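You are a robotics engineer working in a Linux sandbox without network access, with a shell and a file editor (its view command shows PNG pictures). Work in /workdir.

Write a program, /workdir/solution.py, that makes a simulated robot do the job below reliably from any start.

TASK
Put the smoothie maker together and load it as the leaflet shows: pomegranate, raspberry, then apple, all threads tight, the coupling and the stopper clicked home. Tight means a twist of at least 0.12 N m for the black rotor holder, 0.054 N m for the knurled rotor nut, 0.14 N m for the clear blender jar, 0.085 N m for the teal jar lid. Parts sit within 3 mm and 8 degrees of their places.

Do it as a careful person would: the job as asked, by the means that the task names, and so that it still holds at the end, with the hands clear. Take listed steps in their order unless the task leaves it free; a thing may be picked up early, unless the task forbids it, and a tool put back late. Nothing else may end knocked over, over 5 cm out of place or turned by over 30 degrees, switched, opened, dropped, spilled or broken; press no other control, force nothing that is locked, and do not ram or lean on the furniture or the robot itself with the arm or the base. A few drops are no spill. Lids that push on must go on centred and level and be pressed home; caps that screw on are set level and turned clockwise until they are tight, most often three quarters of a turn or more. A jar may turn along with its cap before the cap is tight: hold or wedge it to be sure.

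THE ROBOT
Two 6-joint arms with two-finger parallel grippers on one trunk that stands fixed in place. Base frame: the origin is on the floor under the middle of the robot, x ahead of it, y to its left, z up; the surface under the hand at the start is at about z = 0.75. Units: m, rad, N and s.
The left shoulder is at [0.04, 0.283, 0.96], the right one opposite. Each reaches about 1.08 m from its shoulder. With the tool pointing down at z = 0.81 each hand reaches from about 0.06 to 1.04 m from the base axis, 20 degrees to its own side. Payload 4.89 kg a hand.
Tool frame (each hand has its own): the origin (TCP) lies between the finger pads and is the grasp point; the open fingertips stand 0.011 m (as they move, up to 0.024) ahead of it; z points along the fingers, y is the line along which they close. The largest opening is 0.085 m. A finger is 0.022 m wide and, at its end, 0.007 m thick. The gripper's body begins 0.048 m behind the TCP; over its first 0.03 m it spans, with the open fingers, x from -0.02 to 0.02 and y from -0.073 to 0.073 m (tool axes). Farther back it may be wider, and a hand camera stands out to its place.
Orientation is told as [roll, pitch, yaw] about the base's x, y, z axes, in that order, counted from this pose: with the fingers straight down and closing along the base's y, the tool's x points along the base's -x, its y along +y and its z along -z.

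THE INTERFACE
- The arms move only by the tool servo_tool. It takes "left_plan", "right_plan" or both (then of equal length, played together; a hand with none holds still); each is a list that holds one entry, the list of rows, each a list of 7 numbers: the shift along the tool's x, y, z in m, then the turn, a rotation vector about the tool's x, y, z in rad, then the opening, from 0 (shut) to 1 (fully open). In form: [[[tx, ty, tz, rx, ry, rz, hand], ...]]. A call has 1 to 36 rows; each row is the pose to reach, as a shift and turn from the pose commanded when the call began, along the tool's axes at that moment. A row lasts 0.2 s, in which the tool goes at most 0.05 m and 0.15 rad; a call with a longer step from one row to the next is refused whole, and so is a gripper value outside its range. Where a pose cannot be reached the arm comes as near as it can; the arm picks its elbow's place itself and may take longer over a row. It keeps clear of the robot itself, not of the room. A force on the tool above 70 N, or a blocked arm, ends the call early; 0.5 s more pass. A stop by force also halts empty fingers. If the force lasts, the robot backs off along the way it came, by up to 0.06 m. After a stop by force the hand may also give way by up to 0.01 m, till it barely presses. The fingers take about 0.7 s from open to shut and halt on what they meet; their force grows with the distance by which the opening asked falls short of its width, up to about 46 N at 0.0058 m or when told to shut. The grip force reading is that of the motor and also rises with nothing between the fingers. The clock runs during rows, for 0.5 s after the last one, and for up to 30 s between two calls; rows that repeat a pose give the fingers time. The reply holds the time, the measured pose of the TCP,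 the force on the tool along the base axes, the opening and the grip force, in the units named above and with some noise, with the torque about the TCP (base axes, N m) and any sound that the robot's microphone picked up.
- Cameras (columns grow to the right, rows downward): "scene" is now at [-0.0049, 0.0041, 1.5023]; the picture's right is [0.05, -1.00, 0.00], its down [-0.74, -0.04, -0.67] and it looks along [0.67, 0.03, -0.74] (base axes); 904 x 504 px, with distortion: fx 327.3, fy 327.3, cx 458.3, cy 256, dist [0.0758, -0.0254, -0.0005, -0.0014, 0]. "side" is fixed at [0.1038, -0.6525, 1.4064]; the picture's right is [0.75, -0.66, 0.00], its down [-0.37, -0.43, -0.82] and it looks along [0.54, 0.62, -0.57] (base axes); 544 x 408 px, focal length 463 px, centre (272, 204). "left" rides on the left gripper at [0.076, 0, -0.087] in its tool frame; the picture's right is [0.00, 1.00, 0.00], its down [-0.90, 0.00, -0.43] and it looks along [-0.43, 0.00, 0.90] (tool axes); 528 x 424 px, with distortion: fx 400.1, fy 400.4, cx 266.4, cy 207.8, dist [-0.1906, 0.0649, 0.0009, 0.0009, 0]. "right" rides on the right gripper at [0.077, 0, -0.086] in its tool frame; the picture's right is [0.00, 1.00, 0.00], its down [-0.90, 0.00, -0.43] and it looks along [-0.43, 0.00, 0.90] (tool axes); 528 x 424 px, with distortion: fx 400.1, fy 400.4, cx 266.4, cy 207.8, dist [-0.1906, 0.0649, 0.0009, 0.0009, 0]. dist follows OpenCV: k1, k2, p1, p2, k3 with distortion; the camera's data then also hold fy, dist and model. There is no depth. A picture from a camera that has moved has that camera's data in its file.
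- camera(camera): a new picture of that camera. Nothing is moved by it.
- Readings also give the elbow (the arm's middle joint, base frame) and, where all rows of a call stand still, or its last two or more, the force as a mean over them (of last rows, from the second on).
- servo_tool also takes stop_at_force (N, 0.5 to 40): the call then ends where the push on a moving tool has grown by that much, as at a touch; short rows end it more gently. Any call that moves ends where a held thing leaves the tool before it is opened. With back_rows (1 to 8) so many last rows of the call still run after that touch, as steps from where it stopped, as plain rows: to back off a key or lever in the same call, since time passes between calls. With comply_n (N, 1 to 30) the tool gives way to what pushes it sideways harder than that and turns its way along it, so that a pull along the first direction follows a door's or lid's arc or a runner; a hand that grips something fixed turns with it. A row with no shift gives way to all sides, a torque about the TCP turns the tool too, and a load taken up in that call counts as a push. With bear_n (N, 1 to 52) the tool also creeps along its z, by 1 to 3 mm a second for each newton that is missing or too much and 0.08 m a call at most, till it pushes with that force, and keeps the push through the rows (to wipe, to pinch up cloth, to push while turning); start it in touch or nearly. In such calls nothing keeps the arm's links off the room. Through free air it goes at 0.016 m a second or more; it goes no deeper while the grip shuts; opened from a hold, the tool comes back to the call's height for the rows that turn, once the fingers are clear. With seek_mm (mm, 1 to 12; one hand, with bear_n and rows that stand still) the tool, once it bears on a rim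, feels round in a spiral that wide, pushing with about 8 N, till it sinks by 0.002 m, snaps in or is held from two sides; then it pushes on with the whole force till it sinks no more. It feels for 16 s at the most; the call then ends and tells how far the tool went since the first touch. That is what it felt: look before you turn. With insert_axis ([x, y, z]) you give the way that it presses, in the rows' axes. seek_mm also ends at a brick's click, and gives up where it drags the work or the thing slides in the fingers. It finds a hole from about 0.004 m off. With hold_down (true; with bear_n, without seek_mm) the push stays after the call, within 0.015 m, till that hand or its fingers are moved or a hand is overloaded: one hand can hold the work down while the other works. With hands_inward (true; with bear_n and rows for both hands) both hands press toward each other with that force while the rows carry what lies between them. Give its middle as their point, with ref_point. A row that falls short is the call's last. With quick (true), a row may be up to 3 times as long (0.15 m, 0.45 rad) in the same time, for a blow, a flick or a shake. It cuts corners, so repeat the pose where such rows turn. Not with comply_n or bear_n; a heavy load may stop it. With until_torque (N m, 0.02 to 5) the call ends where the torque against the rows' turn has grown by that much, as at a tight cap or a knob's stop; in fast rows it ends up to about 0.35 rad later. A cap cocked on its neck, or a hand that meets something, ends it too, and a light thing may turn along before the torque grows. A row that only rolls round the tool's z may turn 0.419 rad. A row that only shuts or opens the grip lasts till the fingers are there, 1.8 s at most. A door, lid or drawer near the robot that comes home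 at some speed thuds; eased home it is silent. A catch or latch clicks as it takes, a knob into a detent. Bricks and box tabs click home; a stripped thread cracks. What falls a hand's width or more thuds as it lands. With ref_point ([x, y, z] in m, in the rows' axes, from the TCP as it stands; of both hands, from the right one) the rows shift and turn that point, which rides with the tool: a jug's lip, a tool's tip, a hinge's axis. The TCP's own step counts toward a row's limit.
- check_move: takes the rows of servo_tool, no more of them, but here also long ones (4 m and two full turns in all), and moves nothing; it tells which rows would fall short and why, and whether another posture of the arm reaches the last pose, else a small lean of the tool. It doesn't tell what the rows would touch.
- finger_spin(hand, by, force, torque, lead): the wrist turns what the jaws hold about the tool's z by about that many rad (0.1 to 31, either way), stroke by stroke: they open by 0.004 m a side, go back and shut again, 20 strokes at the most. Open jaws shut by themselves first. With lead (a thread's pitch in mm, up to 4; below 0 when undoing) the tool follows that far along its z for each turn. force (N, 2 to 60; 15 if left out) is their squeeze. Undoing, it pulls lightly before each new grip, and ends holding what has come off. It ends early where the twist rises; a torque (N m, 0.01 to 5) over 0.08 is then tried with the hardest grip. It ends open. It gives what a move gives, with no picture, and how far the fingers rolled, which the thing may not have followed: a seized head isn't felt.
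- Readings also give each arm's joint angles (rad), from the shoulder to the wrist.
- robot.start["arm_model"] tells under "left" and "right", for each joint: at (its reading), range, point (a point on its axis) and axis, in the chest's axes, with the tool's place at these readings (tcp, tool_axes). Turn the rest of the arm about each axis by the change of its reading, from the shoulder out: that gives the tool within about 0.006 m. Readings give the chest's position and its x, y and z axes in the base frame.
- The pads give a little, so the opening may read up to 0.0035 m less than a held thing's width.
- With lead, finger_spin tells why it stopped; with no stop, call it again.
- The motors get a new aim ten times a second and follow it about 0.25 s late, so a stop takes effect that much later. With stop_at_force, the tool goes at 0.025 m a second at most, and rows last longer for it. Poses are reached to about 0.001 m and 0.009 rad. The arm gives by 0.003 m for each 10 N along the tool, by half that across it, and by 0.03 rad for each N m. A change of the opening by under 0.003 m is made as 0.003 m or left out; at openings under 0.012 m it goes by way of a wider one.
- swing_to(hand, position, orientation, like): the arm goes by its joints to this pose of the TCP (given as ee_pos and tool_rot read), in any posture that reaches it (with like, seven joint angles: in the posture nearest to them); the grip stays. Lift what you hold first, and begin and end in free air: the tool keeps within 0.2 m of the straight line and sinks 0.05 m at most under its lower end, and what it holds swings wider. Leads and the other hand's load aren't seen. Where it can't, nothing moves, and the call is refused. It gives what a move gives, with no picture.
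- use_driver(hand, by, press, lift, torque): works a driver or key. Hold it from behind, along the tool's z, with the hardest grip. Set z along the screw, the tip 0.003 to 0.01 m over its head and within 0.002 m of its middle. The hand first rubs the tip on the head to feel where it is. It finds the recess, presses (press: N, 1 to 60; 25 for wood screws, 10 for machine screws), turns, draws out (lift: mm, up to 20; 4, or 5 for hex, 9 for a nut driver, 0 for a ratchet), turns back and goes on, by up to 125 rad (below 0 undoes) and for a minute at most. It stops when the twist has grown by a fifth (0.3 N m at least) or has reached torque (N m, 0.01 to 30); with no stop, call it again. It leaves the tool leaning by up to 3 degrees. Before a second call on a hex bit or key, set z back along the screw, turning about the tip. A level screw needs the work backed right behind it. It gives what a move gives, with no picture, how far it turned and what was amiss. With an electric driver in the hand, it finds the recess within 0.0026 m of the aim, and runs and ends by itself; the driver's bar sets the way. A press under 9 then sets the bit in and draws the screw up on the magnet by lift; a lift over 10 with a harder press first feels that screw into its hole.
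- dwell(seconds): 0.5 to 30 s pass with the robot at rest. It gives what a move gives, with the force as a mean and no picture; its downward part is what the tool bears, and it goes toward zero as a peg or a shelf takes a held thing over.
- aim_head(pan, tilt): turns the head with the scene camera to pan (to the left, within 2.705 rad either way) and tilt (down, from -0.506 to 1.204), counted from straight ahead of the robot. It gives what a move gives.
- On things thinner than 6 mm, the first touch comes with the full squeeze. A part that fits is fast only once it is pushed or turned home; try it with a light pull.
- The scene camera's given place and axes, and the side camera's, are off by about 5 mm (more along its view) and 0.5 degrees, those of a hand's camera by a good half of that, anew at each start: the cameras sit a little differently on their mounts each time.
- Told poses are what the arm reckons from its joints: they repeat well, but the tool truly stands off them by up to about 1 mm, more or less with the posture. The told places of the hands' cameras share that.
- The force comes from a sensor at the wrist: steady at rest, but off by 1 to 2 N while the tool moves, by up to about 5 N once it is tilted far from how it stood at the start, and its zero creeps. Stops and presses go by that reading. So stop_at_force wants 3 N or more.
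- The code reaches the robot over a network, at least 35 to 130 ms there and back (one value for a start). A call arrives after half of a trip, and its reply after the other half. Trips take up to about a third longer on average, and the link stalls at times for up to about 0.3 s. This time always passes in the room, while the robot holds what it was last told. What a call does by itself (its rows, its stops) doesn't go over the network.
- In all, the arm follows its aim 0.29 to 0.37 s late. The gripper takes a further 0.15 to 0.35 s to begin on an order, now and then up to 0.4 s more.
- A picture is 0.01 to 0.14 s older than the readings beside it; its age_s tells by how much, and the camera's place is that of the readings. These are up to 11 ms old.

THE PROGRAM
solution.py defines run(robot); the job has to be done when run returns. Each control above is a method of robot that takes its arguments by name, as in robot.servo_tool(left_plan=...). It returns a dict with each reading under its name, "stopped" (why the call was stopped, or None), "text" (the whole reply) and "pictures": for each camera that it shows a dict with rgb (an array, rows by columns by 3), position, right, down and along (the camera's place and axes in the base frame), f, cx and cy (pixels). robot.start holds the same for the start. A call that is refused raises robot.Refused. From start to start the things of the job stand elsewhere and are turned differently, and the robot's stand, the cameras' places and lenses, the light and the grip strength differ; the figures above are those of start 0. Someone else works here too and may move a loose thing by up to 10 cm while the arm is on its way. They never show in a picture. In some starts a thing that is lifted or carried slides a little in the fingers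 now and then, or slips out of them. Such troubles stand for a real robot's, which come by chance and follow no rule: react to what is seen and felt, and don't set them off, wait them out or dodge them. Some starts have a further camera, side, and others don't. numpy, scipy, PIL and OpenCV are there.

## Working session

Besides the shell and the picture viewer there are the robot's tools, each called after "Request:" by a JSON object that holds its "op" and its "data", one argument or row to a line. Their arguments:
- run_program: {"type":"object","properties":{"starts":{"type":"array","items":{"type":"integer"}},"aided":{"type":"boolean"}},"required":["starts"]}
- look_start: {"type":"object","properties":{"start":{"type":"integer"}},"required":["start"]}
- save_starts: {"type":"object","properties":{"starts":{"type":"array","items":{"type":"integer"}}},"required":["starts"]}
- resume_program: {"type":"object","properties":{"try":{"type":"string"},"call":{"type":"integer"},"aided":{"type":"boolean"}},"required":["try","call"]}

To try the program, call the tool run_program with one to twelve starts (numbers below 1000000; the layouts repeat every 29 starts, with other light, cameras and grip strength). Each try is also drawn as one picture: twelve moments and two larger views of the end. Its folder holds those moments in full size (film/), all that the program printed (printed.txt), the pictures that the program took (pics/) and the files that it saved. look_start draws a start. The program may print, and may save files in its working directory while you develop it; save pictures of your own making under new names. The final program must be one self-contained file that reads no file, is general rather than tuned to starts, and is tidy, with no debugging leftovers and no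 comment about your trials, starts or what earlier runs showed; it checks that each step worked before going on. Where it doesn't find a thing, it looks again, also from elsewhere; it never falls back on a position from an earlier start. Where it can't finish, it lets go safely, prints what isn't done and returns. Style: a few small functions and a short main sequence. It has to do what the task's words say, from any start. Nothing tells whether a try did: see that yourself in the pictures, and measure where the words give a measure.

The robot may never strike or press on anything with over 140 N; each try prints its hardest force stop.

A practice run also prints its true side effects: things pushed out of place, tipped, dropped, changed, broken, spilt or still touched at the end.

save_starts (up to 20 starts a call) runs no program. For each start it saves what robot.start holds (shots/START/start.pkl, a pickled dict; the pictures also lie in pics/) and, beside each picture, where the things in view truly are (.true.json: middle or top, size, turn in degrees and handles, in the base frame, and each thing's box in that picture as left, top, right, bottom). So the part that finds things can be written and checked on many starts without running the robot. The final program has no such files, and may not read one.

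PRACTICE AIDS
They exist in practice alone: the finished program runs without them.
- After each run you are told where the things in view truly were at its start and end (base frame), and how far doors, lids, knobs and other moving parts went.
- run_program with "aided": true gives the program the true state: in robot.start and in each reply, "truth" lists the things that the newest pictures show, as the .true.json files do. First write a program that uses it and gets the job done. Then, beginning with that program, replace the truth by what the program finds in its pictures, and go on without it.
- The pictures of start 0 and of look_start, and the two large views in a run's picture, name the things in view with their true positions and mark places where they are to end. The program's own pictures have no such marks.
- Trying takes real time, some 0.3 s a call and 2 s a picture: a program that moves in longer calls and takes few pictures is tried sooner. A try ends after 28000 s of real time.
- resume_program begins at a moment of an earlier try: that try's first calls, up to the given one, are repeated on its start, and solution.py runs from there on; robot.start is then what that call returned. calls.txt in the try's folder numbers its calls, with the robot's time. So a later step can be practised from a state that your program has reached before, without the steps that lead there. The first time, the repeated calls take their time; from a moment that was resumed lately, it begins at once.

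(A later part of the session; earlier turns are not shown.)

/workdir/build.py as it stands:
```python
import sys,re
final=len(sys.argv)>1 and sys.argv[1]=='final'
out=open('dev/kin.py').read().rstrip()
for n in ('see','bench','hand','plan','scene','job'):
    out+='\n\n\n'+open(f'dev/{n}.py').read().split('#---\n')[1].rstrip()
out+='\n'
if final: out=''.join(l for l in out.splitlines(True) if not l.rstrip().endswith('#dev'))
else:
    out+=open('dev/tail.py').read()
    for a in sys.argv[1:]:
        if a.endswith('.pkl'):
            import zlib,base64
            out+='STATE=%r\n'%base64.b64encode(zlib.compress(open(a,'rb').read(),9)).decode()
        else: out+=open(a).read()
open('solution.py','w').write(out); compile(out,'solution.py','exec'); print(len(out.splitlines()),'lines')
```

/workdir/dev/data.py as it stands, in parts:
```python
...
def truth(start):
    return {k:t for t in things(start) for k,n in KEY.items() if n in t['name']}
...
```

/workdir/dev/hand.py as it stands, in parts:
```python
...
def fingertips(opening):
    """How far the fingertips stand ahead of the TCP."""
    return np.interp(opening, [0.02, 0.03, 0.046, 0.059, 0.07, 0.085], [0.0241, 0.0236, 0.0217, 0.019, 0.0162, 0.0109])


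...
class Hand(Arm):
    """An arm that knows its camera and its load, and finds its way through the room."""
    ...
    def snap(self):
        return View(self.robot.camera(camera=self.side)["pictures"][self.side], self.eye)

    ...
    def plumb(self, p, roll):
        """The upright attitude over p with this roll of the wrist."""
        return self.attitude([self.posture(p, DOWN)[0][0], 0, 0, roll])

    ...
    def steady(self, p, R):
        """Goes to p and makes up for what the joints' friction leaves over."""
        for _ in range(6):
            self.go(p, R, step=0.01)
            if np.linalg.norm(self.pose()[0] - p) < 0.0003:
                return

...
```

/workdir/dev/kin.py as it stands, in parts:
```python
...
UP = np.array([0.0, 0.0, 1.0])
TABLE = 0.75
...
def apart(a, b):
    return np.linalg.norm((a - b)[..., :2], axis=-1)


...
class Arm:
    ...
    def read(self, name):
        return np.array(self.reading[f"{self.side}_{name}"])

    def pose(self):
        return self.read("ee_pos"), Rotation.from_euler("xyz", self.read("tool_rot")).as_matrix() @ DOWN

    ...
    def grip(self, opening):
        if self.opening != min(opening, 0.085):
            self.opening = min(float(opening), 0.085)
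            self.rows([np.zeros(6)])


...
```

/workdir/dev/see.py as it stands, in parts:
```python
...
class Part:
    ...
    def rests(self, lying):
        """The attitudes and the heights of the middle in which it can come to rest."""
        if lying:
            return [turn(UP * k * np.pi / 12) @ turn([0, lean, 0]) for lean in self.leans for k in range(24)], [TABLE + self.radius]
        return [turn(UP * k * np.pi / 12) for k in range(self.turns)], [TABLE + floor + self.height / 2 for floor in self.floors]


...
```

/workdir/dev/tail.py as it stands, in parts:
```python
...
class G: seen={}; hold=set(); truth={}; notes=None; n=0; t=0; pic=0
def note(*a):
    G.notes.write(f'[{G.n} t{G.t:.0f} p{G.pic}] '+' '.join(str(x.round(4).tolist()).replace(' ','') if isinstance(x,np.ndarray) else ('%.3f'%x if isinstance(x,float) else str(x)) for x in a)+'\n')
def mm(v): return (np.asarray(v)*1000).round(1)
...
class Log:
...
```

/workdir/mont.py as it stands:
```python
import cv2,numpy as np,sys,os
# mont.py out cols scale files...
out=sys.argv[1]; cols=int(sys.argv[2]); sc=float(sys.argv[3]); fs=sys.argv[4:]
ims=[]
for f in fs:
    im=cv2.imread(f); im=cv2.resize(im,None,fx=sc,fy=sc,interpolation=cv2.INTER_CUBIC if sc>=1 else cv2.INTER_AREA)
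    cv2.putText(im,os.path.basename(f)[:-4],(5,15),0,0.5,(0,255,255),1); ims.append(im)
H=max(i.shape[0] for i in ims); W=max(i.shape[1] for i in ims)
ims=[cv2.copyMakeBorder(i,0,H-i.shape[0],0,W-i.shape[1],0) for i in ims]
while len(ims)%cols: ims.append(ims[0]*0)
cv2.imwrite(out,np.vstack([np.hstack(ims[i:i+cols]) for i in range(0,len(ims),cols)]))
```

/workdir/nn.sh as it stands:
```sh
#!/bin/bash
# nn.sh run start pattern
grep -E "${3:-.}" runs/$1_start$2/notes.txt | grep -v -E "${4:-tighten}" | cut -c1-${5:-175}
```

Request:
{"op": "resume_program", "data": {
  "try": "081_start315",
  "call": 670,
  "aided": true
}}

```text
start 315: the program ran to its end; ended at 1293 s after 6 calls; force stops 0; side effects: none; picture: runs/082_start315/film.png
truly, at the start (base frame, m): white motor base middle [0.649, -0.06, 0.788], turned -105.0 degrees; pink sealing ring middle [0.675, 0.186, 0.768], turned -104.0 degrees; steel rotor middle [0.764, 0.164, 0.771], turned -104.0 degrees; frozen pomegranate puck middle [0.772, -0.208, 0.77], turned -169.0 degrees; frozen raspberry puck middle [0.525, -0.287, 0.763], turned 100.0 degrees; frozen apple puck middle [0.778, 0.062, 0.763], turned 15.0 degrees; orange drive coupling middle [0.516, -0.056, 0.757], turned -139.0 degrees; black rotor holder middle [0.438, 0.058, 0.777], turned 106.0 degrees; knurled rotor nut middle [0.525, 0.034, 0.756], turned 35.0 degrees; clear blender jar middle [0.941, 0.142, 0.779], turned -134.0 degrees; teal jar lid middle [0.513, -0.144, 0.76], turned 72.0 degrees; white stopper middle [0.82, -0.117, 0.759], turned 37.0 degrees; red bottle cap middle [0.58, -0.395, 0.758], turned -90.0 degrees; small drying board middle [0.717, 0.175, 0.76], turned -104.0 degrees; pink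 bottle cap middle [0.645, -0.395, 0.758], turned -90.0 degrees; pomegranate shot bottle middle [0.72, -0.395, 0.79], turned -90.0 degrees
truly, at the end (base frame, m): white motor base middle [0.649, -0.06, 0.788], turned -105.0 degrees; pink sealing ring middle [0.649, -0.06, 0.843], turned -71.0 degrees; steel rotor middle [0.649, -0.061, 0.859], turned -114.0 degrees; frozen pomegranate puck middle [0.65, -0.061, 0.89], turned -89.0 degrees; frozen raspberry puck middle [0.525, -0.287, 0.763], turned 100.0 degrees; frozen apple puck middle [0.778, 0.062, 0.763], turned 15.0 degrees; orange drive coupling middle [0.649, -0.06, 0.823], turned -86.0 degrees; black rotor holder middle [0.649, -0.06, 0.844], turned -14.0 degrees; knurled rotor nut middle [0.649, -0.06, 0.871], turned 86.0 degrees; clear blender jar middle [0.649, -0.06, 0.906], turned 5.0 degrees; teal jar lid middle [0.513, -0.144, 0.76], turned 72.0 degrees; white stopper middle [0.82, -0.117, 0.759], turned 37.0 degrees; long white plate middle [0.723, -0.208, 0.753], turned -87.0 degrees; small drying board middle [0.715, 0.176, 0.76], turned -104.0 degrees; smoothie maker leaflet middle [0.967, -0.186, 0.883], turned -89.0 degrees; pomegranate shot bottle middle [0.72, -0.395, 0.79], turned -90.0 degrees
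start 1288.8 [0.6478, -0.0597, 0.9891] [0.002, -0.002, 2.96] F [0.2, -1.7, 3.3] T [0.26, 0.04, -0.01] w 0.0455 46.8 
[('pome', [0.648, -0.06, 0.966], 0), ('lend', [0.649, -0.06, 0.906], 0)]
rest 1290.4 [0.6478, -0.0596, 0.9891] [0.002, -0.002, 2.96] F [0.0, -1.9, 3.4] T [0.28, 0.02, -0.01] w 0.0455 46.9 
open 1291.7 [0.6477, -0.0594, 0.9881] [0.002, -0.002, 2.96] F [0.7, -1.7, 0.7] T [0.24, 0.09, -0.02] w 0.0571 0.0 
[('pome', [0.65, -0.061, 0.89], 0), ('lend', [0.649, -0.06, 0.906], 0)]
[('pome', [0.65, -0.061, 0.89], 0), ('lend', [0.649, -0.06, 0.906], 0)]
```

```bash
cd /workdir; cat > solution.py <<'E'
import numpy as np
def run(robot):
    r = robot.servo_tool(right_plan=[[[0, 0, 0, 0, 0, 0, 0.057 / 0.085]]])
    print(r["text"].partition("heard:")[2][:80])
    print([t for t in robot.camera(camera="right")["truth"] if "pomegranate puck" in t["name"]])
    print([t for t in robot.start.get("truth", []) if "pomegranate puck" in t["name"]])
E
```

```text
(no output)
```

Request:
{"op": "resume_program", "data": {
  "try": "081_start315",
  "call": 670,
  "aided": true
}}

```text
start 315: the program ran to its end; ended at 1290 s after 2 calls; force stops 0; side effects: none; picture: runs/083_start315/film.png
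truly, at the start (base frame, m): white motor base middle [0.649, -0.06, 0.788], turned -105.0 degrees; pink sealing ring middle [0.675, 0.186, 0.768], turned -104.0 degrees; steel rotor middle [0.764, 0.164, 0.771], turned -104.0 degrees; frozen pomegranate puck middle [0.772, -0.208, 0.77], turned -169.0 degrees; frozen raspberry puck middle [0.525, -0.287, 0.763], turned 100.0 degrees; frozen apple puck middle [0.778, 0.062, 0.763], turned 15.0 degrees; orange drive coupling middle [0.516, -0.056, 0.757], turned -139.0 degrees; black rotor holder middle [0.438, 0.058, 0.777], turned 106.0 degrees; knurled rotor nut middle [0.525, 0.034, 0.756], turned 35.0 degrees; clear blender jar middle [0.941, 0.142, 0.779], turned -134.0 degrees; teal jar lid middle [0.513, -0.144, 0.76], turned 72.0 degrees; white stopper middle [0.82, -0.117, 0.759], turned 37.0 degrees; red bottle cap middle [0.58, -0.395, 0.758], turned -90.0 degrees; small drying board middle [0.717, 0.175, 0.76], turned -104.0 degrees; pink bottle cap middle [0.645, -0.395, 0.758], turned -90.0 degrees; pomegranate shot bottle middle [0.72, -0.395, 0.79], turned -90.0 degrees
truly, at the end (base frame, m): white motor base middle [0.649, -0.06, 0.788], turned -105.0 degrees; pink sealing ring middle [0.649, -0.06, 0.843], turned -71.0 degrees; steel rotor middle [0.649, -0.061, 0.859], turned -114.0 degrees; frozen pomegranate puck middle [0.648, -0.059, 0.9], turned 11.0 degrees; frozen raspberry puck middle [0.525, -0.287, 0.763], turned 100.0 degrees; frozen apple puck middle [0.778, 0.062, 0.763], turned 15.0 degrees; black rotor holder middle [0.649, -0.06, 0.844], turned -14.0 degrees; knurled rotor nut middle [0.649, -0.06, 0.871], turned 86.0 degrees; clear blender jar middle [0.649, -0.06, 0.906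], turned 5.0 degrees; teal jar lid middle [0.513, -0.144, 0.76], turned 72.0 degrees; white stopper middle [0.82, -0.117, 0.759], turned 37.0 degrees; long white plate middle [0.723, -0.208, 0.753], turned -87.0 degrees; small drying board middle [0.715, 0.176, 0.76], turned -104.0 degrees; smoothie maker leaflet middle [0.967, -0.186, 0.883], turned -89.0 degrees; pomegranate shot bottle middle [0.72, -0.395, 0.79], turned -90.0 degrees; pink bottle cap middle [0.645, -0.395, 0.758], turned -90.0 degrees

[{'name': 'frozen pomegranate puck', 'centre': [0.648, -0.059, 0.9], 'size': [0.046, 0.046, 0.026], 'yaw': 11.0, 'tilt': 90, 'foot_top_z': [0.869, 0.93]}]
[{'name': 'frozen pomegranate puck', 'centre': [0.648, -0.06, 0.966], 'size': [0.046, 0.046, 0.026], 'yaw': -90.0, 'tilt': 0, 'foot_top_z': [0.952, 0.979]}]
```

```bash
cd /workdir; ls runs/083_start315/pics runs/082_start315/pics; python3 mont.py v/a.png 3 1 $(ls runs/083_start315/pics/*right.png | tail -1) $(ls runs/082_start315/pics/*right.png | tail -3 | head -2)
```

```text
runs/082_start315/pics:
726_right.json
726_right.png
729_right.json
729_right.png
731_right.json
731_right.png

runs/083_start315/pics:
728_right.json
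728_right.png
```

View /workdir/v/a.png

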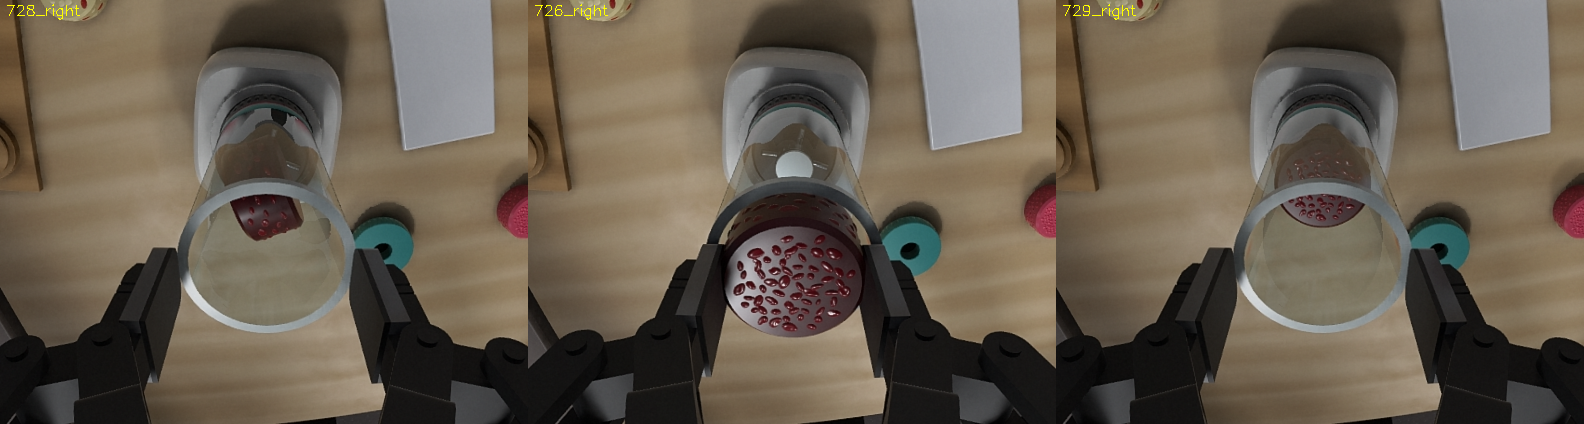

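```bash
cd /workdir; cat > solution.py <<'E'
import random, time
def run(robot):
    wait = random.SystemRandom().uniform(0.02, 0.5); time.sleep(wait)
    r = robot.servo_tool(right_plan=[[[0, 0, 0, 0, 0, 0, 0.057 / 0.085]]])
    print("RESULT %.2f" % wait, r["t"], [(t["centre"], t["yaw"], t["tilt"]) for t in robot.camera(camera="right")["truth"] if "pomegranate puck" in t["name"]])
E
```

```text
(no output)
```

Request:
{"op": "resume_program", "data": {
  "try": "081_start315",
  "call": 670,
  "aided": true
}}

```text
start 315: the program ran to its end; ended at 1291 s after 2 calls; force stops 0; side effects: none; picture: runs/084_start315/film.png
truly, at the start (base frame, m): white motor base middle [0.649, -0.06, 0.788], turned -105.0 degrees; pink sealing ring middle [0.675, 0.186, 0.768], turned -104.0 degrees; steel rotor middle [0.764, 0.164, 0.771], turned -104.0 degrees; frozen pomegranate puck middle [0.772, -0.208, 0.77], turned -169.0 degrees; frozen raspberry puck middle [0.525, -0.287, 0.763], turned 100.0 degrees; frozen apple puck middle [0.778, 0.062, 0.763], turned 15.0 degrees; orange drive coupling middle [0.516, -0.056, 0.757], turned -139.0 degrees; black rotor holder middle [0.438, 0.058, 0.777], turned 106.0 degrees; knurled rotor nut middle [0.525, 0.034, 0.756], turned 35.0 degrees; clear blender jar middle [0.941, 0.142, 0.779], turned -134.0 degrees; teal jar lid middle [0.513, -0.144, 0.76], turned 72.0 degrees; white stopper middle [0.82, -0.117, 0.759], turned 37.0 degrees; red bottle cap middle [0.58, -0.395, 0.758], turned -90.0 degrees; small drying board middle [0.717, 0.175, 0.76], turned -104.0 degrees; pink bottle cap middle [0.645, -0.395, 0.758], turned -90.0 degrees; pomegranate shot bottle middle [0.72, -0.395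, 0.79], turned -90.0 degrees
truly, at the end (base frame, m): white motor base middle [0.649, -0.06, 0.788], turned -105.0 degrees; pink sealing ring middle [0.649, -0.06, 0.843], turned -71.0 degrees; steel rotor middle [0.649, -0.061, 0.859], turned -114.0 degrees; frozen pomegranate puck middle [0.649, -0.059, 0.89], turned -82.0 degrees; frozen raspberry puck middle [0.525, -0.287, 0.763], turned 100.0 degrees; frozen apple puck middle [0.778, 0.062, 0.763], turned 15.0 degrees; black rotor holder middle [0.649, -0.06, 0.844], turned -14.0 degrees; knurled rotor nut middle [0.649, -0.06, 0.871], turned 86.0 degrees; clear blender jar middle [0.649, -0.06, 0.906], turned 5.0 degrees; teal jar lid middle [0.513, -0.144, 0.76], turned 72.0 degrees; white stopper middle [0.82, -0.117, 0.759], turned 37.0 degrees; long white plate middle [0.723, -0.208, 0.753], turned -87.0 degrees; small drying board middle [0.715, 0.176, 0.76], turned -104.0 degrees; smoothie maker leaflet middle [0.967, -0.186, 0.883], turned -89.0 degrees; pomegranate shot bottle middle [0.72, -0.395, 0.79], turned -90.0 degrees; pink bottle cap middle [0.645, -0.395, 0.758], turned -90.0 degrees
RESULT 0.30 1290.5 [([0.649, -0.059, 0.89], -82.0, 0)]
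```

Request:
{"op": "resume_program", "data": {
  "try": "081_start315",
  "call": 670,
  "aided": true
}}

```text
start 315: the program ran to its end; ended at 1291 s after 2 calls; force stops 0; side effects: none; picture: runs/085_start315/film.png
truly, at the start (base frame, m): white motor base middle [0.649, -0.06, 0.788], turned -105.0 degrees; pink sealing ring middle [0.675, 0.186, 0.768], turned -104.0 degrees; steel rotor middle [0.764, 0.164, 0.771], turned -104.0 degrees; frozen pomegranate puck middle [0.772, -0.208, 0.77], turned -169.0 degrees; frozen raspberry puck middle [0.525, -0.287, 0.763], turned 100.0 degrees; frozen apple puck middle [0.778, 0.062, 0.763], turned 15.0 degrees; orange drive coupling middle [0.516, -0.056, 0.757], turned -139.0 degrees; black rotor holder middle [0.438, 0.058, 0.777], turned 106.0 degrees; knurled rotor nut middle [0.525, 0.034, 0.756], turned 35.0 degrees; clear blender jar middle [0.941, 0.142, 0.779], turned -134.0 degrees; teal jar lid middle [0.513, -0.144, 0.76], turned 72.0 degrees; white stopper middle [0.82, -0.117, 0.759], turned 37.0 degrees; red bottle cap middle [0.58, -0.395, 0.758], turned -90.0 degrees; small drying board middle [0.717, 0.175, 0.76], turned -104.0 degrees; pink bottle cap middle [0.645, -0.395, 0.758], turned -90.0 degrees; pomegranate shot bottle middle [0.72, -0.395, 0.79], turned -90.0 degrees
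truly, at the end (base frame, m): white motor base middle [0.649, -0.06, 0.788], turned -105.0 degrees; pink sealing ring middle [0.649, -0.06, 0.843], turned -71.0 degrees; steel rotor middle [0.649, -0.061, 0.859], turned -114.0 degrees; frozen pomegranate puck middle [0.649, -0.059, 0.89], turned -82.0 degrees; frozen raspberry puck middle [0.525, -0.287, 0.763], turned 100.0 degrees; frozen apple puck middle [0.778, 0.062, 0.763], turned 15.0 degrees; black rotor holder middle [0.649, -0.06, 0.844], turned -14.0 degrees; knurled rotor nut middle [0.649, -0.06, 0.871], turned 86.0 degrees; clear blender jar middle [0.649, -0.06, 0.906], turned 5.0 degrees; teal jar lid middle [0.513, -0.144, 0.76], turned 72.0 degrees; white stopper middle [0.82, -0.117, 0.759], turned 37.0 degrees; long white plate middle [0.723, -0.208, 0.753], turned -87.0 degrees; small drying board middle [0.715, 0.176, 0.76], turned -104.0 degrees; smoothie maker leaflet middle [0.967, -0.186, 0.883], turned -89.0 degrees; pomegranate shot bottle middle [0.72, -0.395, 0.79], turned -90.0 degrees; pink bottle cap middle [0.645, -0.395, 0.758], turned -90.0 degrees
RESULT 0.29 1290.5 [([0.649, -0.059, 0.89], -82.0, 0)]
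```

Request:
{"op": "resume_program", "data": {
  "try": "081_start315",
  "call": 670,
  "aided": true
}}

```text
start 315: the program ran to its end; ended at 1291 s after 2 calls; force stops 0; side effects: none; picture: runs/086_start315/film.png
truly, at the start (base frame, m): white motor base middle [0.649, -0.06, 0.788], turned -105.0 degrees; pink sealing ring middle [0.675, 0.186, 0.768], turned -104.0 degrees; steel rotor middle [0.764, 0.164, 0.771], turned -104.0 degrees; frozen pomegranate puck middle [0.772, -0.208, 0.77], turned -169.0 degrees; frozen raspberry puck middle [0.525, -0.287, 0.763], turned 100.0 degrees; frozen apple puck middle [0.778, 0.062, 0.763], turned 15.0 degrees; orange drive coupling middle [0.516, -0.056, 0.757], turned -139.0 degrees; black rotor holder middle [0.438, 0.058, 0.777], turned 106.0 degrees; knurled rotor nut middle [0.525, 0.034, 0.756], turned 35.0 degrees; clear blender jar middle [0.941, 0.142, 0.779], turned -134.0 degrees; teal jar lid middle [0.513, -0.144, 0.76], turned 72.0 degrees; white stopper middle [0.82, -0.117, 0.759], turned 37.0 degrees; red bottle cap middle [0.58, -0.395, 0.758], turned -90.0 degrees; small drying board middle [0.717, 0.175, 0.76], turned -104.0 degrees; pink bottle cap middle [0.645, -0.395, 0.758], turned -90.0 degrees; pomegranate shot bottle middle [0.72, -0.395, 0.79], turned -90.0 degrees
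truly, at the end (base frame, m): white motor base middle [0.649, -0.06, 0.788], turned -105.0 degrees; pink sealing ring middle [0.649, -0.06, 0.843], turned -71.0 degrees; steel rotor middle [0.649, -0.061, 0.859], turned -114.0 degrees; frozen pomegranate puck middle [0.649, -0.059, 0.89], turned -82.0 degrees; frozen raspberry puck middle [0.525, -0.287, 0.763], turned 100.0 degrees; frozen apple puck middle [0.778, 0.062, 0.763], turned 15.0 degrees; black rotor holder middle [0.649, -0.06, 0.844], turned -14.0 degrees; knurled rotor nut middle [0.649, -0.06, 0.871], turned 86.0 degrees; clear blender jar middle [0.649, -0.06, 0.906], turned 5.0 degrees; teal jar lid middle [0.513, -0.144, 0.76], turned 72.0 degrees; white stopper middle [0.82, -0.117, 0.759], turned 37.0 degrees; long white plate middle [0.723, -0.208, 0.753], turned -87.0 degrees; small drying board middle [0.715, 0.176, 0.76], turned -104.0 degrees; smoothie maker leaflet middle [0.967, -0.186, 0.883], turned -89.0 degrees; pomegranate shot bottle middle [0.72, -0.395, 0.79], turned -90.0 degrees; pink bottle cap middle [0.645, -0.395, 0.758], turned -90.0 degrees
RESULT 0.37 1290.5 [([0.649, -0.059, 0.89], -82.0, 0)]
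```

Request:
{"op": "resume_program", "data": {
  "try": "081_start315",
  "call": 670,
  "aided": true
}}

```text
start 315: the program ran to its end; ended at 1291 s after 2 calls; force stops 0; side effects: none; picture: runs/087_start315/film.png
truly, at the start (base frame, m): white motor base middle [0.649, -0.06, 0.788], turned -105.0 degrees; pink sealing ring middle [0.675, 0.186, 0.768], turned -104.0 degrees; steel rotor middle [0.764, 0.164, 0.771], turned -104.0 degrees; frozen pomegranate puck middle [0.772, -0.208, 0.77], turned -169.0 degrees; frozen raspberry puck middle [0.525, -0.287, 0.763], turned 100.0 degrees; frozen apple puck middle [0.778, 0.062, 0.763], turned 15.0 degrees; orange drive coupling middle [0.516, -0.056, 0.757], turned -139.0 degrees; black rotor holder middle [0.438, 0.058, 0.777], turned 106.0 degrees; knurled rotor nut middle [0.525, 0.034, 0.756], turned 35.0 degrees; clear blender jar middle [0.941, 0.142, 0.779], turned -134.0 degrees; teal jar lid middle [0.513, -0.144, 0.76], turned 72.0 degrees; white stopper middle [0.82, -0.117, 0.759], turned 37.0 degrees; red bottle cap middle [0.58, -0.395, 0.758], turned -90.0 degrees; small drying board middle [0.717, 0.175, 0.76], turned -104.0 degrees; pink bottle cap middle [0.645, -0.395, 0.758], turned -90.0 degrees; pomegranate shot bottle middle [0.72, -0.395, 0.79], turned -90.0 degrees
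truly, at the end (base frame, m): white motor base middle [0.649, -0.06, 0.788], turned -105.0 degrees; pink sealing ring middle [0.649, -0.06, 0.843], turned -71.0 degrees; steel rotor middle [0.649, -0.061, 0.859], turned -114.0 degrees; frozen pomegranate puck middle [0.649, -0.057, 0.89], turned -85.0 degrees; frozen raspberry puck middle [0.525, -0.287, 0.763], turned 100.0 degrees; frozen apple puck middle [0.778, 0.062, 0.763], turned 15.0 degrees; black rotor holder middle [0.649, -0.06, 0.844], turned -14.0 degrees; knurled rotor nut middle [0.649, -0.06, 0.871], turned 86.0 degrees; clear blender jar middle [0.649, -0.06, 0.906], turned 5.0 degrees; teal jar lid middle [0.513, -0.144, 0.76], turned 72.0 degrees; white stopper middle [0.82, -0.117, 0.759], turned 37.0 degrees; long white plate middle [0.723, -0.208, 0.753], turned -87.0 degrees; small drying board middle [0.715, 0.176, 0.76], turned -104.0 degrees; smoothie maker leaflet middle [0.967, -0.186, 0.883], turned -89.0 degrees; pomegranate shot bottle middle [0.72, -0.395, 0.79], turned -90.0 degrees; pink bottle cap middle [0.645, -0.395, 0.758], turned -90.0 degrees
RESULT 0.50 1290.7 [([0.649, -0.057, 0.89], -85.0, 0)]
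```

```bash
cd /workdir; cat > solution.py <<'E'
import random, time
def run(robot):
    wait = random.SystemRandom().uniform(0.0, 3); time.sleep(wait)
    a = robot.servo_tool(right_plan=[[[0, 0, -0.002, 0, 0, 0, 0]]])
    r = robot.servo_tool(right_plan=[[[0, 0, 0, 0, 0, 0, 0.057 / 0.085]]])
    print("RESULT", r["t"], a["right_ee_pos"], a["right_ft_force"], [(t["centre"], t["yaw"], t["tilt"]) for t in robot.camera(camera="right")["truth"] if "pomegranate puck" in t["name"]])
E
```

```text
(no output)
```

Request:
{"op": "resume_program", "data": {
  "try": "081_start315",
  "call": 670,
  "aided": true
}}

```text
start 315: the program ran to its end; ended at 1291 s after 3 calls; force stops 0; side effects: none; picture: runs/088_start315/film.png
truly, at the start (base frame, m): white motor base middle [0.649, -0.06, 0.788], turned -105.0 degrees; pink sealing ring middle [0.675, 0.186, 0.768], turned -104.0 degrees; steel rotor middle [0.764, 0.164, 0.771], turned -104.0 degrees; frozen pomegranate puck middle [0.772, -0.208, 0.77], turned -169.0 degrees; frozen raspberry puck middle [0.525, -0.287, 0.763], turned 100.0 degrees; frozen apple puck middle [0.778, 0.062, 0.763], turned 15.0 degrees; orange drive coupling middle [0.516, -0.056, 0.757], turned -139.0 degrees; black rotor holder middle [0.438, 0.058, 0.777], turned 106.0 degrees; knurled rotor nut middle [0.525, 0.034, 0.756], turned 35.0 degrees; clear blender jar middle [0.941, 0.142, 0.779], turned -134.0 degrees; teal jar lid middle [0.513, -0.144, 0.76], turned 72.0 degrees; white stopper middle [0.82, -0.117, 0.759], turned 37.0 degrees; red bottle cap middle [0.58, -0.395, 0.758], turned -90.0 degrees; small drying board middle [0.717, 0.175, 0.76], turned -104.0 degrees; pink bottle cap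 middle [0.645, -0.395, 0.758], turned -90.0 degrees; pomegranate shot bottle middle [0.72, -0.395, 0.79], turned -90.0 degrees
truly, at the end (base frame, m): white motor base middle [0.649, -0.06, 0.788], turned -105.0 degrees; pink sealing ring middle [0.649, -0.06, 0.843], turned -71.0 degrees; steel rotor middle [0.649, -0.061, 0.859], turned -114.0 degrees; frozen pomegranate puck middle [0.649, -0.059, 0.89], turned -68.0 degrees; frozen raspberry puck middle [0.525, -0.287, 0.763], turned 100.0 degrees; frozen apple puck middle [0.778, 0.062, 0.763], turned 15.0 degrees; black rotor holder middle [0.649, -0.06, 0.844], turned -14.0 degrees; knurled rotor nut middle [0.649, -0.06, 0.871], turned 86.0 degrees; clear blender jar middle [0.649, -0.06, 0.906], turned 5.0 degrees; teal jar lid middle [0.513, -0.144, 0.76], turned 72.0 degrees; white stopper middle [0.82, -0.117, 0.759], turned 37.0 degrees; long white plate middle [0.723, -0.208, 0.753], turned -87.0 degrees; small drying board middle [0.715, 0.176, 0.76], turned -104.0 degrees; smoothie maker leaflet middle [0.967, -0.186, 0.883], turned -89.0 degrees; pomegranate shot bottle middle [0.72, -0.395, 0.79], turned -90.0 degrees; pink bottle cap middle [0.645, -0.395, 0.758], turned -90.0 degrees
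RESULT 1291.2 [0.6475, -0.0599, 0.9899] [0.3, -1.4, 0.4] [([0.649, -0.059, 0.89], -68.0, 0)]
```

Request:
{"op": "resume_program", "data": {
  "try": "081_start315",
  "call": 670,
  "aided": true
}}

```text
start 315: the program ran to its end; ended at 1292 s after 3 calls; force stops 0; side effects: none; picture: runs/089_start315/film.png
truly, at the start (base frame, m): white motor base middle [0.649, -0.06, 0.788], turned -105.0 degrees; pink sealing ring middle [0.675, 0.186, 0.768], turned -104.0 degrees; steel rotor middle [0.764, 0.164, 0.771], turned -104.0 degrees; frozen pomegranate puck middle [0.772, -0.208, 0.77], turned -169.0 degrees; frozen raspberry puck middle [0.525, -0.287, 0.763], turned 100.0 degrees; frozen apple puck middle [0.778, 0.062, 0.763], turned 15.0 degrees; orange drive coupling middle [0.516, -0.056, 0.757], turned -139.0 degrees; black rotor holder middle [0.438, 0.058, 0.777], turned 106.0 degrees; knurled rotor nut middle [0.525, 0.034, 0.756], turned 35.0 degrees; clear blender jar middle [0.941, 0.142, 0.779], turned -134.0 degrees; teal jar lid middle [0.513, -0.144, 0.76], turned 72.0 degrees; white stopper middle [0.82, -0.117, 0.759], turned 37.0 degrees; red bottle cap middle [0.58, -0.395, 0.758], turned -90.0 degrees; small drying board middle [0.717, 0.175, 0.76], turned -104.0 degrees; pink bottle cap middle [0.645, -0.395, 0.758], turned -90.0 degrees; pomegranate shot bottle middle [0.72, -0.395, 0.79], turned -90.0 degrees
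truly, at the end (base frame, m): white motor base middle [0.649, -0.06, 0.788], turned -105.0 degrees; pink sealing ring middle [0.649, -0.06, 0.843], turned -71.0 degrees; steel rotor middle [0.649, -0.061, 0.859], turned -114.0 degrees; frozen pomegranate puck middle [0.647, -0.06, 0.89], turned -99.0 degrees; frozen raspberry puck middle [0.525, -0.287, 0.763], turned 100.0 degrees; frozen apple puck middle [0.778, 0.062, 0.763], turned 15.0 degrees; black rotor holder middle [0.649, -0.06, 0.844], turned -14.0 degrees; knurled rotor nut middle [0.649, -0.06, 0.871], turned 86.0 degrees; clear blender jar middle [0.649, -0.06, 0.906], turned 5.0 degrees; teal jar lid middle [0.513, -0.144, 0.76], turned 72.0 degrees; white stopper middle [0.82, -0.117, 0.759], turned 37.0 degrees; long white plate middle [0.723, -0.208, 0.753], turned -87.0 degrees; small drying board middle [0.715, 0.176, 0.76], turned -104.0 degrees; smoothie maker leaflet middle [0.967, -0.186, 0.883], turned -89.0 degrees; pomegranate shot bottle middle [0.72, -0.395, 0.79], turned -90.0 degrees; pink bottle cap middle [0.645, -0.395, 0.758], turned -90.0 degrees
RESULT 1291.6 [0.6476, -0.0599, 0.9899] [0.4, -1.4, 0.4] [([0.647, -0.06, 0.89], -99.0, 0)]
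```

Request:
{"op": "resume_program", "data": {
  "try": "081_start315",
  "call": 670,
  "aided": true
}}

```text
start 315: the program ran to its end; ended at 1292 s after 3 calls; force stops 0; side effects: none; picture: runs/090_start315/film.png
truly, at the start (base frame, m): white motor base middle [0.649, -0.06, 0.788], turned -105.0 degrees; pink sealing ring middle [0.675, 0.186, 0.768], turned -104.0 degrees; steel rotor middle [0.764, 0.164, 0.771], turned -104.0 degrees; frozen pomegranate puck middle [0.772, -0.208, 0.77], turned -169.0 degrees; frozen raspberry puck middle [0.525, -0.287, 0.763], turned 100.0 degrees; frozen apple puck middle [0.778, 0.062, 0.763], turned 15.0 degrees; orange drive coupling middle [0.516, -0.056, 0.757], turned -139.0 degrees; black rotor holder middle [0.438, 0.058, 0.777], turned 106.0 degrees; knurled rotor nut middle [0.525, 0.034, 0.756], turned 35.0 degrees; clear blender jar middle [0.941, 0.142, 0.779], turned -134.0 degrees; teal jar lid middle [0.513, -0.144, 0.76], turned 72.0 degrees; white stopper middle [0.82, -0.117, 0.759], turned 37.0 degrees; red bottle cap middle [0.58, -0.395, 0.758], turned -90.0 degrees; small drying board middle [0.717, 0.175, 0.76], turned -104.0 degrees; pink bottle cap middle [0.645, -0.395, 0.758], turned -90.0 degrees; pomegranate shot bottle middle [0.72, -0.395, 0.79], turned -90.0 degrees
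truly, at the end (base frame, m): white motor base middle [0.649, -0.06, 0.788], turned -105.0 degrees; pink sealing ring middle [0.649, -0.06, 0.843], turned -71.0 degrees; steel rotor middle [0.648, -0.061, 0.859], turned -113.0 degrees; frozen pomegranate puck middle [0.649, -0.059, 0.89], turned -87.0 degrees; frozen raspberry puck middle [0.525, -0.287, 0.763], turned 100.0 degrees; frozen apple puck middle [0.778, 0.062, 0.763], turned 15.0 degrees; black rotor holder middle [0.649, -0.06, 0.844], turned -14.0 degrees; knurled rotor nut middle [0.649, -0.06, 0.871], turned 86.0 degrees; clear blender jar middle [0.649, -0.06, 0.906], turned 5.0 degrees; teal jar lid middle [0.513, -0.144, 0.76], turned 72.0 degrees; white stopper middle [0.82, -0.117, 0.759], turned 37.0 degrees; long white plate middle [0.723, -0.208, 0.753], turned -87.0 degrees; small drying board middle [0.715, 0.176, 0.76], turned -104.0 degrees; smoothie maker leaflet middle [0.967, -0.186, 0.883], turned -89.0 degrees; pomegranate shot bottle middle [0.72, -0.395, 0.79], turned -90.0 degrees; pink bottle cap middle [0.645, -0.395, 0.758], turned -90.0 degrees
RESULT 1291.7 [0.6476, -0.0598, 0.9899] [0.4, -1.4, 0.3] [([0.649, -0.059, 0.89], -87.0, 0)]
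```

```bash
cd /workdir; cat > dev/x12.py <<'E'

def run(robot):
    robot = Log(robot); hand = Hand(robot, "right"); hand.opening = 0.0
    class P: name = "pomegranate"
    p, R = hand.pose(); hand.go(p + UP * 0.05)
    spot = np.array([0.43, -0.24, 0]); R = hand.plumb(spot + UP * 0.9, 1.5); z0 = TABLE + 0.014 + fingertips(0.046)
    hand.go(spot + UP * 1.04, R)
    for n in range(28):
        hand.go(spot + UP * (z0 + 0.1), R, step=0.02)
        hand.snap(); a = dict(G.truth["pomegranate"]); q = hand.pose()[0]
        variant = [(0.057,), (0.085,), (0.0425, 0.057), (0.043, 0.049)][n % 4]
        for o in variant: hand.grip(o); f = hand.read("finger_force") if o < 0.045 else 0
        hand.snap(); b = G.truth["pomegranate"]
        note("DROP", variant, "tilt", a["tilt"], b["tilt"], "shift", mm(R.T @ (np.subtract(b["centre"], a["centre"])))[:2], "yaw", b["yaw"] - a["yaw"], "off", mm(R.T @ (np.array(a["centre"]) - q))[:2])
        if 10 < b["tilt"] < 170 or apart(np.array(b["centre"]), spot) > 0.05: return
        hand.grip(0.062); c = np.append(b["centre"][:2], z0)
        hand.go(c + UP * 0.04, R); hand.go(c, R, step=0.01); hand.grip(0); hand.go(c + UP * 0.03, R, step=0.01)
E
python3 build.py dev/x12.py
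```

```text
1501 lines
```

Request:
{"op": "resume_program", "data": {
  "try": "081_start315",
  "call": 670,
  "aided": true
}}

```text
start 315: the program ran to its end; ended at 1297 s after 6 calls; force stops 0; side effects: none; picture: runs/091_start315/film.png
truly, at the start (base frame, m): white motor base middle [0.649, -0.06, 0.788], turned -105.0 degrees; pink sealing ring middle [0.675, 0.186, 0.768], turned -104.0 degrees; steel rotor middle [0.764, 0.164, 0.771], turned -104.0 degrees; frozen pomegranate puck middle [0.772, -0.208, 0.77], turned -169.0 degrees; frozen raspberry puck middle [0.525, -0.287, 0.763], turned 100.0 degrees; frozen apple puck middle [0.778, 0.062, 0.763], turned 15.0 degrees; orange drive coupling middle [0.516, -0.056, 0.757], turned -139.0 degrees; black rotor holder middle [0.438, 0.058, 0.777], turned 106.0 degrees; knurled rotor nut middle [0.525, 0.034, 0.756], turned 35.0 degrees; clear blender jar middle [0.941, 0.142, 0.779], turned -134.0 degrees; teal jar lid middle [0.513, -0.144, 0.76], turned 72.0 degrees; white stopper middle [0.82, -0.117, 0.759], turned 37.0 degrees; red bottle cap middle [0.58, -0.395, 0.758], turned -90.0 degrees; small drying board middle [0.717, 0.175, 0.76], turned -104.0 degrees; pink bottle cap middle [0.645, -0.395, 0.758], turned -90.0 degrees; pomegranate shot bottle middle [0.72, -0.395, 0.79], turned -90.0 degrees
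truly, at the end (base frame, m): white motor base middle [0.649, -0.06, 0.788], turned -105.0 degrees; pink sealing ring middle [0.649, -0.06, 0.843], turned -71.0 degrees; steel rotor middle [0.649, -0.061, 0.859], turned -114.0 degrees; frozen pomegranate puck middle [0.439, -0.24, 0.773], turned -95.0 degrees; frozen raspberry puck middle [0.525, -0.287, 0.763], turned 100.0 degrees; frozen apple puck middle [0.778, 0.062, 0.763], turned 15.0 degrees; black rotor holder middle [0.649, -0.06, 0.844], turned -14.0 degrees; knurled rotor nut middle [0.649, -0.06, 0.871], turned 86.0 degrees; clear blender jar middle [0.649, -0.06, 0.906], turned 5.0 degrees; teal jar lid middle [0.513, -0.144, 0.76], turned 72.0 degrees; white stopper middle [0.82, -0.117, 0.759], turned 37.0 degrees; red bottle cap middle [0.58, -0.395, 0.758], turned -90.0 degrees; pink bottle cap middle [0.645, -0.395, 0.758], turned -90.0 degrees; pink bottle cap middle [0.58, -0.465, 0.758], turned -90.0 degrees; long white plate middle [0.723, -0.208, 0.753], turned -87.0 degrees; yellow bottle cap middle [0.645, -0.465, 0.758], turned -90.0 degrees
```

```bash
cd /workdir; ./nn.sh 091 315 "DROP" | cut -d']' -f2- | sort -s -k2,3
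```

```text
 DROP (0.057,) tilt 0 90 shift [0.5,-10.0] yaw 72.000 off [1.1,0.7]
```

```bash
cd /workdir; sed -i 's/(z0 + 0.1)/(z0 + 0.022)/; s/range(28)/range(32)/' dev/x12.py; python3 build.py dev/x12.py
```

```text
1501 lines
```

Request:
{"op": "resume_program", "data": {
  "try": "081_start315",
  "call": 670,
  "aided": true
}}

```text
start 315: the program ran to its end; ended at 1659 s after 306 calls; force stops 0; side effects: mb seeds is still touched; picture: runs/092_start315/film.png
truly, at the start (base frame, m): white motor base middle [0.649, -0.06, 0.788], turned -105.0 degrees; pink sealing ring middle [0.675, 0.186, 0.768], turned -104.0 degrees; steel rotor middle [0.764, 0.164, 0.771], turned -104.0 degrees; frozen pomegranate puck middle [0.772, -0.208, 0.77], turned -169.0 degrees; frozen raspberry puck middle [0.525, -0.287, 0.763], turned 100.0 degrees; frozen apple puck middle [0.778, 0.062, 0.763], turned 15.0 degrees; orange drive coupling middle [0.516, -0.056, 0.757], turned -139.0 degrees; black rotor holder middle [0.438, 0.058, 0.777], turned 106.0 degrees; knurled rotor nut middle [0.525, 0.034, 0.756], turned 35.0 degrees; clear blender jar middle [0.941, 0.142, 0.779], turned -134.0 degrees; teal jar lid middle [0.513, -0.144, 0.76], turned 72.0 degrees; white stopper middle [0.82, -0.117, 0.759], turned 37.0 degrees; red bottle cap middle [0.58, -0.395, 0.758], turned -90.0 degrees; small drying board middle [0.717, 0.175, 0.76], turned -104.0 degrees; pink bottle cap middle [0.645, -0.395, 0.758], turned -90.0 degrees; pomegranate shot bottle middle [0.72, -0.395, 0.79], turned -90.0 degrees
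truly, at the end (base frame, m): white motor base middle [0.649, -0.06, 0.788], turned -105.0 degrees; pink sealing ring middle [0.649, -0.06, 0.843], turned -71.0 degrees; steel rotor middle [0.649, -0.061, 0.859], turned -114.0 degrees; frozen pomegranate puck middle [0.42, -0.23, 0.793], turned -166.0 degrees; frozen raspberry puck middle [0.525, -0.287, 0.763], turned 100.0 degrees; frozen apple puck middle [0.778, 0.062, 0.763], turned 15.0 degrees; black rotor holder middle [0.649, -0.06, 0.844], turned -14.0 degrees; knurled rotor nut middle [0.649, -0.06, 0.871], turned 86.0 degrees; clear blender jar middle [0.649, -0.06, 0.906], turned 5.0 degrees; teal jar lid middle [0.513, -0.144, 0.76], turned 72.0 degrees; white stopper middle [0.82, -0.117, 0.759], turned 37.0 degrees; red bottle cap middle [0.58, -0.395, 0.758], turned -90.0 degrees; pink bottle cap middle [0.645, -0.395, 0.758], turned -90.0 degrees; pink bottle cap middle [0.58, -0.465, 0.758], turned -90.0 degrees; long white plate middle [0.723, -0.208, 0.753], turned -87.0 degrees; yellow bottle cap middle [0.645, -0.465, 0.758], turned -90.0 degrees
```

```bash
cd /workdir; ./nn.sh 092 315 "DROP" | cut -d']' -f2- | sort -s -k2,3
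```

```text
 DROP (0.0425, 0.057) tilt 0 0 shift [5.3,13.3] yaw 0.000 off [-0.5,-0.2]
 DROP (0.0425, 0.057) tilt 0 0 shift [3.6,7.2] yaw 0.000 off [1.1,0.9]
 DROP (0.0425, 0.057) tilt 0 0 shift [-0.1,1.0] yaw 0.000 off [-0.5,0.8]
 DROP (0.0425, 0.057) tilt 1 0 shift [7.7,6.4] yaw 1.000 off [0.3,-0.2]
 DROP (0.0425, 0.057) tilt 0 0 shift [5.5,30.3] yaw 5.000 off [-0.5,0.4]
 DROP (0.0425, 0.057) tilt 0 0 shift [0.5,10.0] yaw -1.000 off [0.9,-0.3]
 DROP (0.0425, 0.057) tilt 1 0 shift [12.9,1.7] yaw 0.000 off [0.6,0.8]
 DROP (0.0425, 0.057) tilt 0 0 shift [0.0,0.0] yaw 1.000 off [0.7,0.3]
 DROP (0.043, 0.049) tilt 0 0 shift [0.9,2.0] yaw 1.000 off [0.2,0.3]
 DROP (0.043, 0.049) tilt 1 0 shift [8.9,2.4] yaw -1.000 off [0.2,-0.3]
 DROP (0.043, 0.049) tilt 0 0 shift [5.4,-26.8] yaw -1.000 off [-1.2,0.2]
 DROP (0.043, 0.049) tilt 1 0 shift [-10.6,-8.5] yaw -2.000 off [0.2,0.3]
 DROP (0.043, 0.049) tilt 0 0 shift [0.6,8.0] yaw 0.000 off [0.2,-0.1]
 DROP (0.043, 0.049) tilt 0 0 shift [11.7,6.6] yaw 2.000 off [-0.2,-0.2]
 DROP (0.043, 0.049) tilt 1 0 shift [-2.2,3.9] yaw 1.000 off [-0.7,0.3]
 DROP (0.043, 0.049) tilt 0 0 shift [-10.5,9.5] yaw -1.000 off [-0.5,0.5]
 DROP (0.057,) tilt 0 0 shift [-0.6,-7.0] yaw 4.000 off [0.3,0.5]
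 DROP (0.057,) tilt 0 0 shift [6.3,-6.7] yaw -1.000 off [0.6,0.4]
 DROP (0.057,) tilt 0 0 shift [2.0,0.1] yaw 0.000 off [-0.9,0.4]
 DROP (0.057,) tilt 1 0 shift [13.0,-0.3] yaw 1.000 off [0.4,0.1]
 DROP (0.057,) tilt 0 0 shift [2.1,-2.9] yaw -6.000 off [-0.0,0.6]
 DROP (0.057,) tilt 0 0 shift [-0.1,2.0] yaw 0.000 off [-0.1,-0.0]
 DROP (0.057,) tilt 0 0 shift [-1.0,-0.1] yaw -1.000 off [-0.1,-0.2]
 DROP (0.057,) tilt 0 0 shift [5.4,12.3] yaw -1.000 off [-0.5,0.4]
 DROP (0.085,) tilt 1 0 shift [-9.1,2.5] yaw -3.000 off [-0.1,0.1]
 DROP (0.085,) tilt 0 0 shift [-3.5,10.8] yaw 0.000 off [0.2,0.8]
 DROP (0.085,) tilt 1 0 shift [6.5,-28.7] yaw 1.000 off [0.1,0.1]
 DROP (0.085,) tilt 0 0 shift [2.9,2.1] yaw 0.000 off [0.6,0.6]
 DROP (0.085,) tilt 1 0 shift [-14.8,-4.7] yaw 2.000 off [-0.8,0.6]
 DROP (0.085,) tilt 0 0 shift [0.0,0.0] yaw 0.000 off [-0.4,0.3]
 DROP (0.085,) tilt 0 0 shift [-3.9,-1.2] yaw -1.000 off [-0.3,-0.1]
 DROP (0.085,) tilt 1 0 shift [0.6,8.0] yaw -1.000 off [0.2,0.0]
```

```bash
cd /workdir; python3 - <<'E'
s=open('dev/x12.py').read()
s=s.replace("        hand.go(spot + UP * (z0 + 0.022), R, step=0.02)\n","        h = (0.002, 0.005, 0.01, 0.015)[n % 4]\n        hand.steady(spot + UP * (z0 + h), R)\n")
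s=s.replace("[(0.057,), (0.085,), (0.0425, 0.057), (0.043, 0.049)][n % 4]","(0.085,)").replace('note("DROP", variant,','note("DROP", h, a["centre"][2],').replace("range(32)","range(24)")
s=s.replace("    hand.go(spot + UP * 1.04, R)\n","    hand.go(spot + UP * 1.04, R); hand.go(spot + UP * 0.83, R)\n")
open('dev/x13.py','w').write(s)
E
python3 build.py dev/x13.py
```

```text
1502 lines
```

Request:
{"op": "resume_program", "data": {
  "try": "081_start315",
  "call": 670,
  "aided": true
}}

```text
start 315: the program ran to its end; ended at 1659 s after 314 calls; force stops 0; side effects: mb seeds is still touched; picture: runs/093_start315/film.png
truly, at the start (base frame, m): white motor base middle [0.649, -0.06, 0.788], turned -105.0 degrees; pink sealing ring middle [0.675, 0.186, 0.768], turned -104.0 degrees; steel rotor middle [0.764, 0.164, 0.771], turned -104.0 degrees; frozen pomegranate puck middle [0.772, -0.208, 0.77], turned -169.0 degrees; frozen raspberry puck middle [0.525, -0.287, 0.763], turned 100.0 degrees; frozen apple puck middle [0.778, 0.062, 0.763], turned 15.0 degrees; orange drive coupling middle [0.516, -0.056, 0.757], turned -139.0 degrees; black rotor holder middle [0.438, 0.058, 0.777], turned 106.0 degrees; knurled rotor nut middle [0.525, 0.034, 0.756], turned 35.0 degrees; clear blender jar middle [0.941, 0.142, 0.779], turned -134.0 degrees; teal jar lid middle [0.513, -0.144, 0.76], turned 72.0 degrees; white stopper middle [0.82, -0.117, 0.759], turned 37.0 degrees; red bottle cap middle [0.58, -0.395, 0.758], turned -90.0 degrees; small drying board middle [0.717, 0.175, 0.76], turned -104.0 degrees; pink bottle cap middle [0.645, -0.395, 0.758], turned -90.0 degrees; pomegranate shot bottle middle [0.72, -0.395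, 0.79], turned -90.0 degrees
truly, at the end (base frame, m): white motor base middle [0.649, -0.06, 0.788], turned -105.0 degrees; pink sealing ring middle [0.649, -0.06, 0.843], turned -71.0 degrees; steel rotor middle [0.649, -0.061, 0.859], turned -114.0 degrees; frozen pomegranate puck middle [0.43, -0.24, 0.792], turned -144.0 degrees; frozen raspberry puck middle [0.525, -0.287, 0.763], turned 100.0 degrees; frozen apple puck middle [0.778, 0.062, 0.763], turned 15.0 degrees; black rotor holder middle [0.649, -0.06, 0.844], turned -14.0 degrees; knurled rotor nut middle [0.649, -0.06, 0.871], turned 86.0 degrees; clear blender jar middle [0.649, -0.06, 0.906], turned 5.0 degrees; teal jar lid middle [0.513, -0.144, 0.76], turned 72.0 degrees; white stopper middle [0.82, -0.117, 0.759], turned 37.0 degrees; red bottle cap middle [0.58, -0.395, 0.758], turned -90.0 degrees; pink bottle cap middle [0.645, -0.395, 0.758], turned -90.0 degrees; pink bottle cap middle [0.58, -0.465, 0.758], turned -90.0 degrees; long white plate middle [0.723, -0.208, 0.753], turned -87.0 degrees; yellow bottle cap middle [0.645, -0.465, 0.758], turned -90.0 degrees
```

```bash
cd /workdir; ./nn.sh 093 315 "DROP" | cut -d']' -f2- | sort -s -k2,2
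```

```text
 DROP 0.002 0.764 tilt 0 0 shift [0.0,0.0] yaw 0.000 off [1.1,0.6]
 DROP 0.002 0.765 tilt 0 0 shift [-0.1,1.0] yaw 1.000 off [0.2,0.2]
 DROP 0.002 0.765 tilt 1 0 shift [1.0,0.1] yaw -2.000 off [-0.0,0.9]
 DROP 0.002 0.765 tilt 0 0 shift [0.0,0.0] yaw 0.000 off [0.1,0.1]
 DROP 0.002 0.765 tilt 1 0 shift [0.1,-2.0] yaw 0.000 off [0.5,0.4]
 DROP 0.002 0.766 tilt 0 0 shift [0.9,1.0] yaw 0.000 off [0.2,0.5]
 DROP 0.005 0.768 tilt 1 0 shift [0.0,0.0] yaw 0.000 off [-1.2,-0.1]
 DROP 0.005 0.768 tilt 1 0 shift [1.0,-0.9] yaw 8.000 off [0.2,0.1]
 DROP 0.005 0.768 tilt 1 0 shift [0.0,0.0] yaw -1.000 off [0.2,0.2]
 DROP 0.005 0.767 tilt 0 0 shift [0.0,0.0] yaw -1.000 off [0.1,0.6]
 DROP 0.005 0.768 tilt 0 0 shift [-0.1,1.0] yaw 0.000 off [-0.3,-0.1]
 DROP 0.005 0.769 tilt 0 0 shift [0.0,0.0] yaw 0.000 off [0.6,0.4]
 DROP 0.010 0.774 tilt 0 0 shift [-4.4,7.8] yaw 18.000 off [0.3,0.6]
 DROP 0.010 0.772 tilt 0 0 shift [-1.7,-6.1] yaw -1.000 off [0.7,0.1]
 DROP 0.010 0.773 tilt 0 0 shift [0.8,3.0] yaw -1.000 off [-0.9,-0.0]
 DROP 0.010 0.772 tilt 0 0 shift [0.0,0.0] yaw 1.000 off [0.4,0.5]
 DROP 0.010 0.772 tilt 0 0 shift [0.0,0.0] yaw 0.000 off [-0.8,0.6]
 DROP 0.010 0.774 tilt 0 0 shift [0.9,1.0] yaw 0.000 off [-0.2,-0.5]
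 DROP 0.015 0.779 tilt 1 0 shift [-0.1,1.0] yaw 3.000 off [-0.2,-0.2]
 DROP 0.015 0.778 tilt 1 0 shift [1.0,0.1] yaw -1.000 off [0.3,-0.2]
 DROP 0.015 0.777 tilt 0 0 shift [-1.0,-0.1] yaw 1.000 off [-0.5,-0.0]
 DROP 0.015 0.777 tilt 0 0 shift [0.9,1.0] yaw 0.000 off [0.0,0.0]
 DROP 0.015 0.778 tilt 0 0 shift [0.0,0.0] yaw 0.000 off [-0.2,0.5]
 DROP 0.015 0.777 tilt 0 0 shift [0.0,0.0] yaw 0.000 off [-0.9,-0.2]
```

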